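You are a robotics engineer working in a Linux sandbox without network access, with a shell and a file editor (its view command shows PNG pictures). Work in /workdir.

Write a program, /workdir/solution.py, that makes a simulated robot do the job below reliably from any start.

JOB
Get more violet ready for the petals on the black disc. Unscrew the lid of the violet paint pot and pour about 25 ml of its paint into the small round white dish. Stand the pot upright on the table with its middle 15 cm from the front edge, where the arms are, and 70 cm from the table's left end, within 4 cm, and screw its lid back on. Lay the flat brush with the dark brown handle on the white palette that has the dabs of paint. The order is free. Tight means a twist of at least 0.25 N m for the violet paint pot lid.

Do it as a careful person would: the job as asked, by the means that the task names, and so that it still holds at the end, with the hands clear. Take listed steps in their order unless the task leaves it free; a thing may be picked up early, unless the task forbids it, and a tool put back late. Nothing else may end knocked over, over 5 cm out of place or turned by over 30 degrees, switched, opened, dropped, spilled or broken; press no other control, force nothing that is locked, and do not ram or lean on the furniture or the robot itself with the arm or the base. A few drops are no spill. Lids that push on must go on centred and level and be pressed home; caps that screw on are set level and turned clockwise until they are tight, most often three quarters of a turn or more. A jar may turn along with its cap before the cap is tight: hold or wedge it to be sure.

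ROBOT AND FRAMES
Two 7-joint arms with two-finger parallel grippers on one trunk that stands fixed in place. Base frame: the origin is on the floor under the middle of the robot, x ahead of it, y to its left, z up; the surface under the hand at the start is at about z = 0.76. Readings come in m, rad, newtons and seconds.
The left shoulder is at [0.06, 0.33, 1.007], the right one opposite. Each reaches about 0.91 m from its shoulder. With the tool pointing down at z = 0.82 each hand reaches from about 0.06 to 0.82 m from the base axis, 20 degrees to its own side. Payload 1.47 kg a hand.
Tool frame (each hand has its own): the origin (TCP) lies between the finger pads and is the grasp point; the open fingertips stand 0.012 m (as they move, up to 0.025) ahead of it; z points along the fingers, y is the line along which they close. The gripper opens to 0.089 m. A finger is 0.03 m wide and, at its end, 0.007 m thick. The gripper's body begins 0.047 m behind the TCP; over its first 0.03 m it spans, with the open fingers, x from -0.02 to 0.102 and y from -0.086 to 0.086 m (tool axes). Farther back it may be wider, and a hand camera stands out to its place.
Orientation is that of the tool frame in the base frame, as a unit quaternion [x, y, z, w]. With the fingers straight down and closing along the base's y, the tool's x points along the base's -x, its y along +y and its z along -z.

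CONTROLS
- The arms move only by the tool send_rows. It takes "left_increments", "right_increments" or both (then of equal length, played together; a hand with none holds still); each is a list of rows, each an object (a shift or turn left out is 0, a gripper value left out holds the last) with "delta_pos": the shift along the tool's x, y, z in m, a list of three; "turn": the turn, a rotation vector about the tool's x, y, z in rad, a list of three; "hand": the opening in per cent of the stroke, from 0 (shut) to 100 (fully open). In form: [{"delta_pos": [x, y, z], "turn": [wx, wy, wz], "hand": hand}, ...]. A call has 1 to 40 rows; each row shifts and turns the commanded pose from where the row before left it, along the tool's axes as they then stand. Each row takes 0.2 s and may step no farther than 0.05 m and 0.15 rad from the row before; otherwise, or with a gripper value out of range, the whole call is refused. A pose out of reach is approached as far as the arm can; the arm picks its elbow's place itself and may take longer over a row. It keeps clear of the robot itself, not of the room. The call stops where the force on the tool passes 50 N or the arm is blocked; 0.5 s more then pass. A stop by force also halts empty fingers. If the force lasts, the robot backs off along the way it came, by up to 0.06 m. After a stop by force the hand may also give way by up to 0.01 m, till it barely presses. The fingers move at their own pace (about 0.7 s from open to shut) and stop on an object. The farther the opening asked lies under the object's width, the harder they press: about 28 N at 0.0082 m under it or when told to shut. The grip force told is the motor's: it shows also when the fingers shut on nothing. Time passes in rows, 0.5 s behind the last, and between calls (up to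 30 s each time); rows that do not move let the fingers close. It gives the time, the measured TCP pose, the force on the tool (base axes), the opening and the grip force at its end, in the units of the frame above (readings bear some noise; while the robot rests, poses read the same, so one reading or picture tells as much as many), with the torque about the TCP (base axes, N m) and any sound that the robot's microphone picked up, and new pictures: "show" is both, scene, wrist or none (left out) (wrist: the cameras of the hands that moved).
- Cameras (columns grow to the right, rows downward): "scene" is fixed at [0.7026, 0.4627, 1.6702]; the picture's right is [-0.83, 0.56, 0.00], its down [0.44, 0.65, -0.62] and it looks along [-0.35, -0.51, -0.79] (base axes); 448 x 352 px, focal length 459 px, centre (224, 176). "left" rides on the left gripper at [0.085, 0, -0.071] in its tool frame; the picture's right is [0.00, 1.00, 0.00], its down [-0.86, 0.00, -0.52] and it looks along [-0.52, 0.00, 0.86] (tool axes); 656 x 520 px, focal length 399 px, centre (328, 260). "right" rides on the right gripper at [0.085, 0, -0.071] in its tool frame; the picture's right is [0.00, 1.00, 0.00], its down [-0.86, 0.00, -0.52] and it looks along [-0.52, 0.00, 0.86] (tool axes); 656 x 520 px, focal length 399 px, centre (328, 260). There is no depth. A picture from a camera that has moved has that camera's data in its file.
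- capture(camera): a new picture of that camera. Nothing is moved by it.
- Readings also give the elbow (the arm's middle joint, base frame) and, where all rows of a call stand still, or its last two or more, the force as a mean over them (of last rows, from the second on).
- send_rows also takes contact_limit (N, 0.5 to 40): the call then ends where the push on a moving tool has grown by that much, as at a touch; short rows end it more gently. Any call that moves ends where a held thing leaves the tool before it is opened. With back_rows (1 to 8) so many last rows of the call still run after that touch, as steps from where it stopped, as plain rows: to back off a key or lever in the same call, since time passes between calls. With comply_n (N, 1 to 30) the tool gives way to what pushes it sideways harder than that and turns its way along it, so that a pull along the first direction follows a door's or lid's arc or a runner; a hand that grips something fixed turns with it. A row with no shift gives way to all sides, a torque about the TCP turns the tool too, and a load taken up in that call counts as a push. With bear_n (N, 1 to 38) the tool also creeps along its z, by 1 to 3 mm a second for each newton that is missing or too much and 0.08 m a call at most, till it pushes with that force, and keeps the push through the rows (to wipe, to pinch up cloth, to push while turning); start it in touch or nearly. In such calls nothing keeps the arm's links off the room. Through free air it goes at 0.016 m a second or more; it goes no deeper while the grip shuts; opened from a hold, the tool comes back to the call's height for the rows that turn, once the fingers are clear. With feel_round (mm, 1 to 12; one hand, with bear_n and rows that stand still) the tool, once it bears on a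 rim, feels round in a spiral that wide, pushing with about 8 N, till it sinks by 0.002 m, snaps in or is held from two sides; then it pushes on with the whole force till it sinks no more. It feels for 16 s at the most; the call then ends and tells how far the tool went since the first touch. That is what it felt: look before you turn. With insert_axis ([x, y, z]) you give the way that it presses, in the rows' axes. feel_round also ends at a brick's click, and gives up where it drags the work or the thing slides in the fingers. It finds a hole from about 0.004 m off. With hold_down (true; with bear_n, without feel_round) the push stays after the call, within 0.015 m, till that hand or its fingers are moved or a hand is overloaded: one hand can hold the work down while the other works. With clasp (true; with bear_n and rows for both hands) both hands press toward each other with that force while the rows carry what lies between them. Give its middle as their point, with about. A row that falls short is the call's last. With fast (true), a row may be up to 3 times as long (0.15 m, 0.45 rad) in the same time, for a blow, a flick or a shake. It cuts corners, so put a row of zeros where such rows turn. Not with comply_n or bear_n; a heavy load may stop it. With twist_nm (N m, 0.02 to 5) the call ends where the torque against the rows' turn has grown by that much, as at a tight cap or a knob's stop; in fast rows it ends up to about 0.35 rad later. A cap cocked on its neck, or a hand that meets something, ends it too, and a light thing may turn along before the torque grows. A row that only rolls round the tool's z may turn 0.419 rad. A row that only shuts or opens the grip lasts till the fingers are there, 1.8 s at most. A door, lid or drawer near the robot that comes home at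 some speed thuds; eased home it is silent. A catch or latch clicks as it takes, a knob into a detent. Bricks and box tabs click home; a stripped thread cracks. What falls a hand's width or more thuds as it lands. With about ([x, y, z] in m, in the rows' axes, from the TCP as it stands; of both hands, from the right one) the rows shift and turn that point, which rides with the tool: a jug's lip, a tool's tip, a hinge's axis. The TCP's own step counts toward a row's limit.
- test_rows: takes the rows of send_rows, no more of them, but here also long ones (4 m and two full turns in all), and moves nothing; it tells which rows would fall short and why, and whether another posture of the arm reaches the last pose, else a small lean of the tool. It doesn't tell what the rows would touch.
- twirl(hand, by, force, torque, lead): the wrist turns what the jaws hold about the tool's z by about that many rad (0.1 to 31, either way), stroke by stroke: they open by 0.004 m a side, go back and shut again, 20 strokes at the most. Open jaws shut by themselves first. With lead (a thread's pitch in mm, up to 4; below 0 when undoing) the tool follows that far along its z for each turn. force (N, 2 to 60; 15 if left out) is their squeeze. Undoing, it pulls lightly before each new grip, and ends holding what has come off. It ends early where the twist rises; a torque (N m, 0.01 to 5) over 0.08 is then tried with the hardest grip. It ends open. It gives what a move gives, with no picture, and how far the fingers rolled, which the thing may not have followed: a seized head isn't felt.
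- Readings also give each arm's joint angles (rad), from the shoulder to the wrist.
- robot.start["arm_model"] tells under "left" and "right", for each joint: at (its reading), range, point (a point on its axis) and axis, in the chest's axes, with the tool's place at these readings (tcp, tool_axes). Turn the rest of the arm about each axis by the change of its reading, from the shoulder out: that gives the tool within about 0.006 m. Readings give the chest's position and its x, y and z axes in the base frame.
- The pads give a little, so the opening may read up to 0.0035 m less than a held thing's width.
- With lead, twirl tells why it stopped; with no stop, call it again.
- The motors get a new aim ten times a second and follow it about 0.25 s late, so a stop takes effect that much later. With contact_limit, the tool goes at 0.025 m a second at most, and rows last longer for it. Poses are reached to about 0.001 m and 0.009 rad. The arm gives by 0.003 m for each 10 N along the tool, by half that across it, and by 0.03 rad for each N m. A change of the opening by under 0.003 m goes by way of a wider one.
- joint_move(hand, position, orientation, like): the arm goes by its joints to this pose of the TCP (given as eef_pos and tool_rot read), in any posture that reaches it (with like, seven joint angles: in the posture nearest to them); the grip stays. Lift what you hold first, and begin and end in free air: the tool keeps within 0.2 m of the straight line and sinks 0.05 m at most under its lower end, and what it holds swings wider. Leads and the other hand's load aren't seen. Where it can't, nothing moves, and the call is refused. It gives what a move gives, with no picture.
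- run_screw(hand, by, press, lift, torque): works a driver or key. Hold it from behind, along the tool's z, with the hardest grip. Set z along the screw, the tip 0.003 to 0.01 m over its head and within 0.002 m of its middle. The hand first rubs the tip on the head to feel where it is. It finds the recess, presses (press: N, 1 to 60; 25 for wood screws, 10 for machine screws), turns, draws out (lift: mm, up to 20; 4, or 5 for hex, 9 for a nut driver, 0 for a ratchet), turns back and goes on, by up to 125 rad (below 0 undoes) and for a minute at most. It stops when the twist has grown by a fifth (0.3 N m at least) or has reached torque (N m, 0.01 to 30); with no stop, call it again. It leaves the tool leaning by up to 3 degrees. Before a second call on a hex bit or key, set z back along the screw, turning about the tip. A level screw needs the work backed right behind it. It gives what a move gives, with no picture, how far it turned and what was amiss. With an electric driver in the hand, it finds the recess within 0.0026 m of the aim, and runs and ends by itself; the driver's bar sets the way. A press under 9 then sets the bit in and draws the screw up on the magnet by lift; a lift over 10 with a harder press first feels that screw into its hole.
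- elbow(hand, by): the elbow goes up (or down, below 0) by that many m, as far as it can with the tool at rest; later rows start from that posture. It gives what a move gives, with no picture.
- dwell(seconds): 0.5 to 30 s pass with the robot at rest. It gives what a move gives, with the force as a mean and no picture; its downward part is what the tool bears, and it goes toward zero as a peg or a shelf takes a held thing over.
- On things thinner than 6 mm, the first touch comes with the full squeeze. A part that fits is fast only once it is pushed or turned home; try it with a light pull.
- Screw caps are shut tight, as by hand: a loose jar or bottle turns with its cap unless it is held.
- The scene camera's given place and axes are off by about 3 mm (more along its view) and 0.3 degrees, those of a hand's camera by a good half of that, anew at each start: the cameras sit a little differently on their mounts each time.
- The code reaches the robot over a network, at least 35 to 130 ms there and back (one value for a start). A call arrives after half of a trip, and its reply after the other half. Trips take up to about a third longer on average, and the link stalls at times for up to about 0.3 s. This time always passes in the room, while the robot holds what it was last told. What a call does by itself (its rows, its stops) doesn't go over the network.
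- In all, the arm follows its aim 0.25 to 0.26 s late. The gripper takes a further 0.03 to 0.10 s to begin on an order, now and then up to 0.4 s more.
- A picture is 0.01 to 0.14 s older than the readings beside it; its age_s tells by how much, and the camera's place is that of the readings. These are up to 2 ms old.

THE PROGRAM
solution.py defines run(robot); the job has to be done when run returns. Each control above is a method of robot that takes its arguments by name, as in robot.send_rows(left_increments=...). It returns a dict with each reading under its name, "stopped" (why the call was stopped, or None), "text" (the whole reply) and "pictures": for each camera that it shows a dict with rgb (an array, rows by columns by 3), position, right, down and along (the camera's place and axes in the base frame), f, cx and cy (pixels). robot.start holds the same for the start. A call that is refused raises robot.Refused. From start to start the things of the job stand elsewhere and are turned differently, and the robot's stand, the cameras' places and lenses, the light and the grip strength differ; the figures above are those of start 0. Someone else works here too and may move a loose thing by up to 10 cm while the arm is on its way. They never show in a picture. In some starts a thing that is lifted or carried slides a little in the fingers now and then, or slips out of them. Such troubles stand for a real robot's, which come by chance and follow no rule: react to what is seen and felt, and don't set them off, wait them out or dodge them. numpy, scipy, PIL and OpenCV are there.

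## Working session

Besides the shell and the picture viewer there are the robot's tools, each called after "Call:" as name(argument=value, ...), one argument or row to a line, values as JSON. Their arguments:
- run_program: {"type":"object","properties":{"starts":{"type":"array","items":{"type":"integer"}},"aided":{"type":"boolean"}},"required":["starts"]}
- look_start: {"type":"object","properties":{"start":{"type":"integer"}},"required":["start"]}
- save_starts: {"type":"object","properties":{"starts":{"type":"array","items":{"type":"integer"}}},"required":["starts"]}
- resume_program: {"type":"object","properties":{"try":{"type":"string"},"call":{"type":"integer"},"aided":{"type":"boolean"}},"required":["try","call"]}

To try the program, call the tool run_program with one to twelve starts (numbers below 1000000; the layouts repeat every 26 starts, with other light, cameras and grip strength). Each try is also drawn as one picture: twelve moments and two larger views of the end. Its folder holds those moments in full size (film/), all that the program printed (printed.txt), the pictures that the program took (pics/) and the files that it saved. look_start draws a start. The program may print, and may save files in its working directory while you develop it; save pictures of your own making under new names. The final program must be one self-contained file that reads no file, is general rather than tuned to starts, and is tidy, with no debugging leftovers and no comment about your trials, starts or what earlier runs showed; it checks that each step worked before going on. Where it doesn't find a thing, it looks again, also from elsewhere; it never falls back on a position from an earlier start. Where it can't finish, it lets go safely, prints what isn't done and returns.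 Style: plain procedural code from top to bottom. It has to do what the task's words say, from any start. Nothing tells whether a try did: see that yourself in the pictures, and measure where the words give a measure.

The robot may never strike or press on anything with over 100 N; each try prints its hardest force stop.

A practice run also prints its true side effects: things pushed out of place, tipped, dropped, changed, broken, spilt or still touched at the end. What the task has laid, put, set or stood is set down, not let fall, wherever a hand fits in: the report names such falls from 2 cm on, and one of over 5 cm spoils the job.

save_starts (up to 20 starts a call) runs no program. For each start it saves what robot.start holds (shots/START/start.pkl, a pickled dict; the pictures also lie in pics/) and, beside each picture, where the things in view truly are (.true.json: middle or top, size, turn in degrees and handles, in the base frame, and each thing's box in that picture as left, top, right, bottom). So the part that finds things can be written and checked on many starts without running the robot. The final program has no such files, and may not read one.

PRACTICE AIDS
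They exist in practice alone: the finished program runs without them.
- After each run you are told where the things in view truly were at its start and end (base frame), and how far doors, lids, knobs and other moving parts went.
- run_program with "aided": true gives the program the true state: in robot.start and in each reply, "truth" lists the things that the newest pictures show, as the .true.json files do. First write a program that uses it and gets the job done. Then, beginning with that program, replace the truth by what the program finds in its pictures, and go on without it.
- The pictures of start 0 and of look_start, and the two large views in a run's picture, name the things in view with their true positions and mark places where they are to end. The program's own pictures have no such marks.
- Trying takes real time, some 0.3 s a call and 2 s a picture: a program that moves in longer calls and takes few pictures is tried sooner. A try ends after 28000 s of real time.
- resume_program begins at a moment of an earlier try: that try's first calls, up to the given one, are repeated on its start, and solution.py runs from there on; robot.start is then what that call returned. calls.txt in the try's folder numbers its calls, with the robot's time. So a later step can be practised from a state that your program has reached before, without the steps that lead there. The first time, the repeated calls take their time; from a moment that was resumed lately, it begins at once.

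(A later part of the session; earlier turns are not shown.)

Call:
run_program(
  starts=[1,6,8,22],
  aided=true,
)

```text
start 1: the program ran to its end; ended at 438 s after 79 calls; force stops 0; side effects: none; picture: runs/007_start1/film.png
truly, at the start (base frame, m): violet paint pot middle [0.42, 0.2, 0.795], turned -90.0 degrees; mixing dish middle [0.366, -0.1, 0.774], turned -100.0 degrees; craft table top [0.588, 0.0, 0.76], turned -90.0 degrees; brown flat brush middle [0.69, -0.042, 0.765], turned 121.0 degrees; paint palette middle [0.594, -0.197, 0.765], turned -89.0 degrees; violet paint pot lid middle [0.42, 0.2, 0.827], turned -90.0 degrees; turntable plate middle [0.6, 0.33, 0.801], turned to -0.0 degrees (shut 0.0, open 360.0); painting turntable middle [0.6, 0.33, 0.776], turned -90.0 degrees; yellow wide brush middle [0.56, 0.459, 0.765], turned 3.0 degrees; yellow wide brush bristles middle [0.653, 0.464, 0.766], turned to 0.3 degrees (shut 0.0, open 65.0); bouquet disc middle [0.69, 0.135, 0.761], turned -90.0 degrees; brown flat brush bristles middle [0.645, 0.032, 0.766], turned to 0.2 degrees (shut 0.0, open 65.0); old silver disc middle [0.54, 0.58, 0.761], turned -78.0 degrees; stirring stick middle [0.77, 0.335, 0.761], turned -82.0 degrees; half-painted disc middle [0.646, -0.019, 0.761], turned 12.0 degrees
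truly, at the end (base frame, m): violet paint pot middle [0.42, 0.131, 0.795], turned -97.0 degrees; mixing dish middle [0.366, -0.1, 0.774], turned -100.0 degrees; craft table top [0.588, 0.0, 0.76], turned -90.0 degrees; brown flat brush middle [0.69, -0.042, 0.765], turned 121.0 degrees; paint palette middle [0.594, -0.197, 0.765], turned -89.0 degrees; violet paint pot lid middle [0.42, 0.131, 0.827], turned -14.0 degrees; half-painted disc middle [0.646, -0.019, 0.761], turned 12.0 degrees; bouquet disc middle [0.69, 0.135, 0.761], turned -90.0 degrees; turntable plate middle [0.6, 0.33, 0.801], turned to -0.0 degrees (shut 0.0, open 360.0); painting turntable middle [0.6, 0.33, 0.776], turned -90.0 degrees; yellow wide brush middle [0.56, 0.459, 0.765], turned 3.0 degrees; red liner brush middle [0.8, 0.068, 0.763], turned 86.0 degrees; old silver disc middle [0.54, 0.58, 0.761], turned -78.0 degrees
truly, parts that move: turntable plate turns from 0 (shut) to 360 (open) degrees: -0 at the start, -0 to -0 on the way, -0 at the end; yellow wide brush bristles turns from 0 (shut) to 65 (open) degrees: 0.3 at the start, 0.3 to 0.3 on the way, 0.3 at the end; brown flat brush bristles turns from 0 (shut) to 65 (open) degrees: 0.2 at the start, 0.2 to 0.2 on the way, 0.2 at the end

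start 6: the program ran to its end; ended at 439 s after 79 calls; force stops 0; side effects: none; picture: runs/007_start6/film.png
truly, at the start (base frame, m): violet paint pot middle [0.42, 0.2, 0.795], turned -90.0 degrees; mixing dish middle [0.388, -0.199, 0.774], turned 173.0 degrees; craft table top [0.588, 0.0, 0.76], turned -90.0 degrees; brown flat brush middle [0.69, -0.042, 0.765], turned 121.0 degrees; paint palette middle [0.594, -0.197, 0.765], turned -89.0 degrees; violet paint pot lid middle [0.42, 0.2, 0.827], turned -90.0 degrees; turntable plate middle [0.6, 0.33, 0.801], turned to -0.0 degrees (shut 0.0, open 360.0); painting turntable middle [0.6, 0.33, 0.776], turned -90.0 degrees; brown flat brush bristles middle [0.645, 0.032, 0.766], turned to 0.2 degrees (shut 0.0, open 65.0); bouquet disc middle [0.69, 0.135, 0.761], turned -90.0 degrees; half-painted disc middle [0.646, -0.019, 0.761], turned 12.0 degrees; paint rag middle [0.537, -0.416, 0.761], its own corners [[0.456, -0.349, 0.761], [0.475, -0.496, 0.763], [0.617, -0.482, 0.767], [0.604, -0.336, 0.762]], 100% lying open; rinse jar middle [0.67, -0.365, 0.805], turned -90.0 degrees; yellow wide brush middle [0.56, 0.459, 0.765], turned 3.0 degrees; yellow wide brush bristles middle [0.653, 0.464, 0.766], turned to 0.3 degrees (shut 0.0, open 65.0)
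truly, at the end (base frame, m): violet paint pot middle [0.423, 0.127, 0.795], turned -99.0 degrees; mixing dish middle [0.388, -0.199, 0.774], turned 173.0 degrees; craft table top [0.588, 0.0, 0.76], turned -90.0 degrees; brown flat brush middle [0.69, -0.042, 0.765], turned 121.0 degrees; paint palette middle [0.594, -0.197, 0.765], turned -89.0 degrees; violet paint pot lid middle [0.423, 0.127, 0.827], turned -17.0 degrees; half-painted disc middle [0.646, -0.019, 0.761], turned 12.0 degrees; brown flat brush bristles middle [0.645, 0.032, 0.766], turned to 0.2 degrees (shut 0.0, open 65.0); paint rag middle [0.537, -0.416, 0.761], its own corners [[0.456, -0.349, 0.761], [0.475, -0.496, 0.763], [0.617, -0.482, 0.767], [0.604, -0.336, 0.762]], 100% lying open; bouquet disc middle [0.69, 0.135, 0.761], turned -90.0 degrees; turntable plate middle [0.6, 0.33, 0.801], turned to -0.0 degrees (shut 0.0, open 360.0); rinse jar middle [0.67, -0.365, 0.805], turned -90.0 degrees; yellow wide brush middle [0.56, 0.459, 0.765], turned 3.0 degrees; painting turntable middle [0.6, 0.33, 0.776], turned -90.0 degrees; blue round brush middle [0.805, -0.119, 0.764], turned -87.0 degrees; red liner brush middle [0.8, 0.068, 0.763], turned 86.0 degrees
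truly, parts that move: turntable plate turns from 0 (shut) to 360 (open) degrees: -0 at the start, -0 to -0 on the way, -0 at the end; brown flat brush bristles turns from 0 (shut) to 65 (open) degrees: 0.2 at the start, 0.2 to 0.2 on the way, 0.2 at the end; yellow wide brush bristles turns from 0 (shut) to 65 (open) degrees: 0.3 at the start, 0.3 to 0.3 on the way, 0.3 at the end

start 8: the program ran to its end; ended at 439 s after 79 calls; force stops 0; side effects: none; picture: runs/007_start8/film.png
truly, at the start (base frame, m): violet paint pot middle [0.42, 0.15, 0.795], turned -90.0 degrees; mixing dish middle [0.39, -0.123, 0.774], turned 76.0 degrees; craft table top [0.588, -0.05, 0.76], turned -90.0 degrees; brown flat brush middle [0.69, -0.092, 0.765], turned 121.0 degrees; paint palette middle [0.594, -0.247, 0.765], turned -89.0 degrees; violet paint pot lid middle [0.42, 0.15, 0.827], turned -90.0 degrees; turntable plate middle [0.6, 0.28, 0.801], turned to -0.0 degrees (shut 0.0, open 360.0); half-painted disc middle [0.646, -0.069, 0.761], turned 12.0 degrees; paint rag middle [0.537, -0.466, 0.761], its own corners [[0.456, -0.399, 0.761], [0.475, -0.546, 0.763], [0.617, -0.532, 0.767], [0.604, -0.386, 0.762]], 100% lying open; rinse jar middle [0.67, -0.415, 0.805], turned -90.0 degrees; brown flat brush bristles middle [0.645, -0.018, 0.766], turned to 0.2 degrees (shut 0.0, open 65.0); yellow wide brush middle [0.56, 0.409, 0.765], turned 3.0 degrees; bouquet disc middle [0.69, 0.085, 0.761], turned -90.0 degrees; yellow wide brush bristles middle [0.653, 0.414, 0.766], turned to 0.3 degrees (shut 0.0, open 65.0)
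truly, at the end (base frame, m): violet paint pot middle [0.417, 0.13, 0.795], turned -90.0 degrees; mixing dish middle [0.39, -0.123, 0.774], turned 76.0 degrees; craft table top [0.588, -0.05, 0.76], turned -90.0 degrees; brown flat brush middle [0.69, -0.092, 0.765], turned 121.0 degrees; paint palette middle [0.594, -0.247, 0.765], turned -89.0 degrees; violet paint pot lid middle [0.417, 0.13, 0.828], turned -107.0 degrees; brown flat brush bristles middle [0.645, -0.018, 0.766], turned to 0.2 degrees (shut 0.0, open 65.0); half-painted disc middle [0.646, -0.069, 0.761], turned 12.0 degrees; bouquet disc middle [0.69, 0.085, 0.761], turned -90.0 degrees; turntable plate middle [0.6, 0.28, 0.801], turned to -0.0 degrees (shut 0.0, open 360.0); red liner brush middle [0.8, 0.018, 0.763], turned 86.0 degrees; blue round brush middle [0.805, -0.169, 0.764], turned -87.0 degrees
truly, parts that move: turntable plate turns from 0 (shut) to 360 (open) degrees: -0 at the start, -0 to -0 on the way, -0 at the end; brown flat brush bristles turns from 0 (shut) to 65 (open) degrees: 0.2 at the start, 0.2 to 0.2 on the way, 0.2 at the end; yellow wide brush bristles turns from 0 (shut) to 65 (open) degrees: 0.3 at the start, 0.3 to 0.3 on the way, 0.3 at the end; red liner brush bristles turns from 0 (shut) to 65 (open) degrees: 0.8 at the start, 0.8 to 0.8 on the way, 0.8 at the end

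start 22: the program ran to its end; ended at 419 s after 79 calls; force stops 0; side effects: none; picture: runs/007_start22/film.png
truly, at the start (base frame, m): violet paint pot middle [0.42, 0.15, 0.795], turned -90.0 degrees; mixing dish middle [0.349, -0.076, 0.774], turned 31.0 degrees; craft table top [0.588, -0.05, 0.76], turned -90.0 degrees; brown flat brush middle [0.69, -0.092, 0.765], turned 121.0 degrees; paint palette middle [0.594, -0.247, 0.765], turned -89.0 degrees; violet paint pot lid middle [0.42, 0.15, 0.827], turned -90.0 degrees; turntable plate middle [0.6, 0.28, 0.801], turned to -0.0 degrees (shut 0.0, open 360.0); painting turntable middle [0.6, 0.28, 0.776], turned -90.0 degrees; bouquet disc middle [0.69, 0.085, 0.761], turned -90.0 degrees; brown flat brush bristles middle [0.645, -0.018, 0.766], turned to 0.2 degrees (shut 0.0, open 65.0); yellow wide brush middle [0.56, 0.409, 0.765], turned 3.0 degrees; half-painted disc middle [0.646, -0.069, 0.761], turned 12.0 degrees; yellow wide brush bristles middle [0.653, 0.414, 0.766], turned to 0.3 degrees (shut 0.0, open 65.0); stirring stick middle [0.77, 0.285, 0.761], turned -82.0 degrees
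truly, at the end (base frame, m): violet paint pot middle [0.42, 0.129, 0.795], turned -100.0 degrees; mixing dish middle [0.35, -0.075, 0.774], turned 31.0 degrees; craft table top [0.588, -0.05, 0.76], turned -90.0 degrees; brown flat brush middle [0.69, -0.092, 0.765], turned 121.0 degrees; paint palette middle [0.594, -0.247, 0.765], turned -89.0 degrees; violet paint pot lid middle [0.42, 0.129, 0.827], turned -66.0 degrees; half-painted disc middle [0.646, -0.069, 0.761], turned 12.0 degrees; turntable plate middle [0.6, 0.28, 0.801], turned to -0.0 degrees (shut 0.0, open 360.0); bouquet disc middle [0.69, 0.085, 0.761], turned -90.0 degrees; painting turntable middle [0.6, 0.28, 0.776], turned -90.0 degrees; yellow wide brush middle [0.56, 0.409, 0.765], turned 3.0 degrees; old silver disc middle [0.54, 0.53, 0.761], turned -78.0 degrees; yellow wide brush bristles middle [0.653, 0.414, 0.766], turned to 0.3 degrees (shut 0.0, open 65.0)
truly, parts that move: turntable plate turns from 0 (shut) to 360 (open) degrees: -0 at the start, -0 to -0 on the way, -0 at the end; brown flat brush bristles turns from 0 (shut) to 65 (open) degrees: 0.2 at the start, 0.2 to 0.2 on the way, 0.2 at the end; yellow wide brush bristles turns from 0 (shut) to 65 (open) degrees: 0.3 at the start, 0.3 to 0.3 on the way, 0.3 at the end; red liner brush bristles turns from 0 (shut) to 65 (open) degrees: 0.8 at the start, 0.8 to 0.8 on the way, 0.8 at the end
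```

```bash
cd /workdir; ls; cat lib1.py; cat exp.py
```

```text
exp.py
kin.py
lib0.py
lib1.py
mont.py
pics
runs
shots
solution.py
start0
summ.py
v
import numpy as np, cv2, time, json
from scipy.spatial.transform import Rotation as Rot
T0=time.time()
import builtins
LOG=open('log.txt','w',buffering=1)
def print(*a): builtins.print(*a,file=LOG)
def rot(v): return Rot.from_rotvec(v).as_matrix()
def tool(az,pitch=90):
    az,pitch=np.radians([az,pitch])
    z=np.array([np.cos(az)*np.cos(pitch),np.sin(az)*np.cos(pitch),-np.sin(pitch)])
    y=np.array([-np.sin(az),np.cos(az),0.0])
    return np.column_stack([np.cross(y,z),y,z])
S={}
TR={}
def upd(r):
    if 'left_eef_pos' in r: S['r']=r
    for t in r.get('truth',[]): TR[t['name']]=t
    return r
def pose(h):
    r=S['r']
    return np.array(r[h+'_eef_pos'],float),Rot.from_quat(r[h+'_tool_rot']).as_matrix()
def rows_through(poses,hand=None):
    rows=[]
    for (p0,R0),(p1,R1) in zip(poses,poses[1:]):
        d={'delta_pos':(R0.T@(p1-p0)).tolist(),'turn':Rot.from_matrix(R0.T@R1).as_rotvec().tolist()}
        if hand is not None: d['hand']=hand
        rows.append(d)
    return rows
def count(h,p1,R1,step,ang):
    p0,R0=pose(h)
    a=np.linalg.norm(Rot.from_matrix(R0.T@R1).as_rotvec())
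    return int(max(1,np.ceil(1.5*np.linalg.norm(p1-p0)/step),np.ceil(1.5*a/ang)))
def path(h,p1,R1,n):
    p0,R0=pose(h); w=Rot.from_matrix(R0.T@R1).as_rotvec()
    s=np.linspace(0,1,n+1); s=s*s*(3-2*s)
    return [(p0+k*(p1-p0),R0@rot(k*w)) for k in s]
def log(tag,h,p1=None,R1=None):
    r=S['r'];p,R=pose(h)
    e='' if p1 is None else f"err {np.round((p-p1)*1000,1)} {np.round(np.degrees(Rot.from_matrix(R@R1.T).as_rotvec()),1)}"
    print(f"[{r['t']:.1f}|{time.time()-T0:.0f}]",tag,h,np.round(p,4),e,r['stopped'],'q',r[h+'_joint angles'],'F',r[h+'_wrist_force'],r.get(h+'_mean force',''),'w',r[h+'_gripper_width'],r[h+'_finger_force'])
    for l in r['text'].split('\n'):
        if not any(l.startswith(k) for k in ('t:','left_','right_','chest','left joints','right joints')): print('     >>',l)
def moves(robot,goals,step=0.048,ang=0.145,hand=None,show='none',still=1,**kw):
    goals={h:(np.array(p,float),R if R is not None else pose(h)[1]) for h,(p,R) in goals.items()}
    n=max(count(h,*g,step,ang) for h,g in goals.items())
    rows={h:rows_through(path(h,*g,n),hand)+[{}]*still for h,g in goals.items()}
    for i in range(0,n+still,40):
        r=upd(robot.send_rows(**{h+'_increments':rows[h][i:i+40] for h in rows},show=show if i+40>=n+still else 'none',**kw))
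        if r['stopped']: break
    for h,g in goals.items(): log('move',h,*g)
    return r
def move(robot,h,p,R=None,**kw): return moves(robot,{h:(p,R)},**kw)
def grip(robot,h,v,n=1):
    r=upd(robot.send_rows(**{h+'_increments':[{'hand':v}]*n})); log(f'grip {v}',h); return r
def roll(robot,h,a,**kw):
    n=int(np.ceil(abs(a)/0.4))
    r=upd(robot.send_rows(**{h+'_increments':[{'turn':[0,0,a/n]}]*n+[{}]},**kw)); log(f'roll {a:.2f}',h); return r
def show_truth(r,*keys):
    for t in r.get('truth',[]):
        if t['name'] in keys: print('   T',t['name'],t['centre'],t['yaw'],t['tilt'],t['foot_top_z'])
POT='violet paint pot';LID='violet paint pot lid';DISH='mixing dish';BRUSH='brown flat brush';PAL='paint palette'
def cap(robot,*cams):
    for c in cams:
        r=upd(robot.capture(camera=c))
    show_truth(r,POT,LID,DISH,BRUSH,PAL)
    return r
def weigh(robot,s=10):
    r=upd(robot.dwell(seconds=s)); print(f"[{r['t']:.1f}|{time.time()-T0:.0f}]  weigh",s,'R',r['right_mean force'],'L',r['left_mean force'])
def look(robot,h,D,dist,az,pitch,tag):
    R=tool(az,pitch)
    d=np.array([-0.22,0,0.975]); d/=np.linalg.norm(d)
    cam=D-dist*(R@d)
    r=move(robot,h,cam-R@[0.085,0,-0.071],R,show='wrist',still=3); print('   PIC',tag)
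def run(robot):
    upd(robot.start)
    moves(robot,{'left':([0.34,0.20,1.15],tool(0,108)),'right':([0.36,-0.15,1.10],tool(0,100))},show='wrist')
    P=np.array(TR[POT]['centre']); D=np.array(TR[DISH]['centre'])
    final={-100:69,173:66,76:72,31:69}[int(TR[DISH]['yaw'])]
    # probe
    for xy in [D[:2]+[0,0.09],D[:2]]:
        move(robot,'right',[*xy,0.83],tool(0),hand=0)
        move(robot,'right',[*xy,0.797],tool(0),step=0.02,still=3)
        move(robot,'right',[*xy,0.78],tool(0),step=0.0015,contact_limit=3)
        weigh(robot,2); log('touch','right')
        move(robot,'right',[*xy,0.83],tool(0))
    move(robot,'right',[0.40,-0.15,1.05],tool(0,90),hand=100)
    roll(robot,'right',np.radians(270))
    moves(robot,{'right':([0.42,0.02,0.95],tool(90,0)),'left':([P[0],P[1],0.92],tool(0))},show='wrist')
    P=np.array(TR[POT]['centre'])
    move(robot,'left',[P[0],P[1],0.840],tool(0),hand=75,step=0.025,still=3)
    grip(robot,'left',0)
    move(robot,'left',[P[0],P[1],0.955],tool(0),step=0.03)
    move(robot,'left',[0.42,0.13,0.955],tool(0),step=0.03,still=3)
    for i in range(4): weigh(robot,30)
    move(robot,'right',[0.42,0.03,0.902],tool(90,0),show='wrist')
    move(robot,'right',[0.42,0.13,0.902],tool(90,0),step=0.03,still=3)
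    grip(robot,'right',0)
    weigh(robot,2)
    r=upd(robot.twirl(hand='left',by=-12,force=40,lead=-3)); log('twirl','left')
    weigh(robot,2)
    pl,Rl=pose('left'); pr,Rr=pose('right')
    r=move(robot,'left',pl+[0,0,0.04],Rl,step=0.02,show='wrist'); show_truth(r,POT,LID)
    weigh(robot,5)
    def at(th,z):
        R=tool(90,th)
        return np.array([D[0],D[1]-0.005,z])-R@np.array([-0.044,0,0.019]),R
    moves(robot,{'right':at(0,0.946),'left':([0.40,0.13,1.03],tool(-90,90))},step=0.03)
    move(robot,'left',[D[0],D[1]+0.075,0.97],tool(-90,80),show='wrist')
    for th,z in [(25,0.895),(48,0.84)]:
        r=move(robot,'right',*at(th,z),step=0.02,ang=0.1,still=0)
    r=move(robot,'right',*at(final,0.818),step=0.02,ang=0.04,still=0)
    for i in range(6):
        cap(robot,'left')
        weigh(robot,1.5)
    cap(robot,'left')
    for th,z in [(45,0.845),(25,0.895),(0,0.946)]:
        move(robot,'right',*at(th,z),step=0.03,ang=0.14,still=0)
    cap(robot,'left')
    move(robot,'left',pl+[0,0,0.06],Rl)
    r=move(robot,'right',pr,Rr,step=0.03,still=3,show='wrist')
    r=move(robot,'left',pl+[0,0,0.04],Rl,step=0.02,show='wrist',still=3); show_truth(r,POT,LID)
    r=move(robot,'left',pl+[0,0,0.006],Rl,step=0.02,still=3)
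    r=move(robot,'left',pl+[0,0,-0.012],Rl,step=0.002,contact_limit=4)
    weigh(robot,1); cap(robot,'left')
    r=upd(robot.twirl(hand='left',by=12,force=30,torque=0.4,lead=3)); log('twirl','left')
    cap(robot,'left')
    p,R=pose('left')
    move(robot,'left',[pr[0],pr[1],0.955],R,step=0.01,still=3)
    grip(robot,'left',0)
    grip(robot,'right',100)
    move(robot,'right',[0.42,0.03,0.902],tool(90,0),show='wrist')
    for i in range(4): weigh(robot,30)
    move(robot,'right',[0.42,-0.1,1.05],tool(90,90))
    move(robot,'left',[0.42,0.13,0.86],R,step=0.025)
    move(robot,'left',[0.42,0.13,0.832],R,step=0.004,contact_limit=3)
    grip(robot,'left',80)
    r=move(robot,'left',[0.42,0.13,0.95],R,show='wrist'); show_truth(r,POT,LID)
    move(robot,'left',[0.36,0.35,1.1],R)
    D=np.array([D[0],D[1],0.775])
    for dist,az,pitch in [(0.2,90,103),(0.2,90,60),(0.2,150,60),(0.2,90,135)]:
        look(robot,'right',D,dist,az,pitch,(dist,az,pitch))
```

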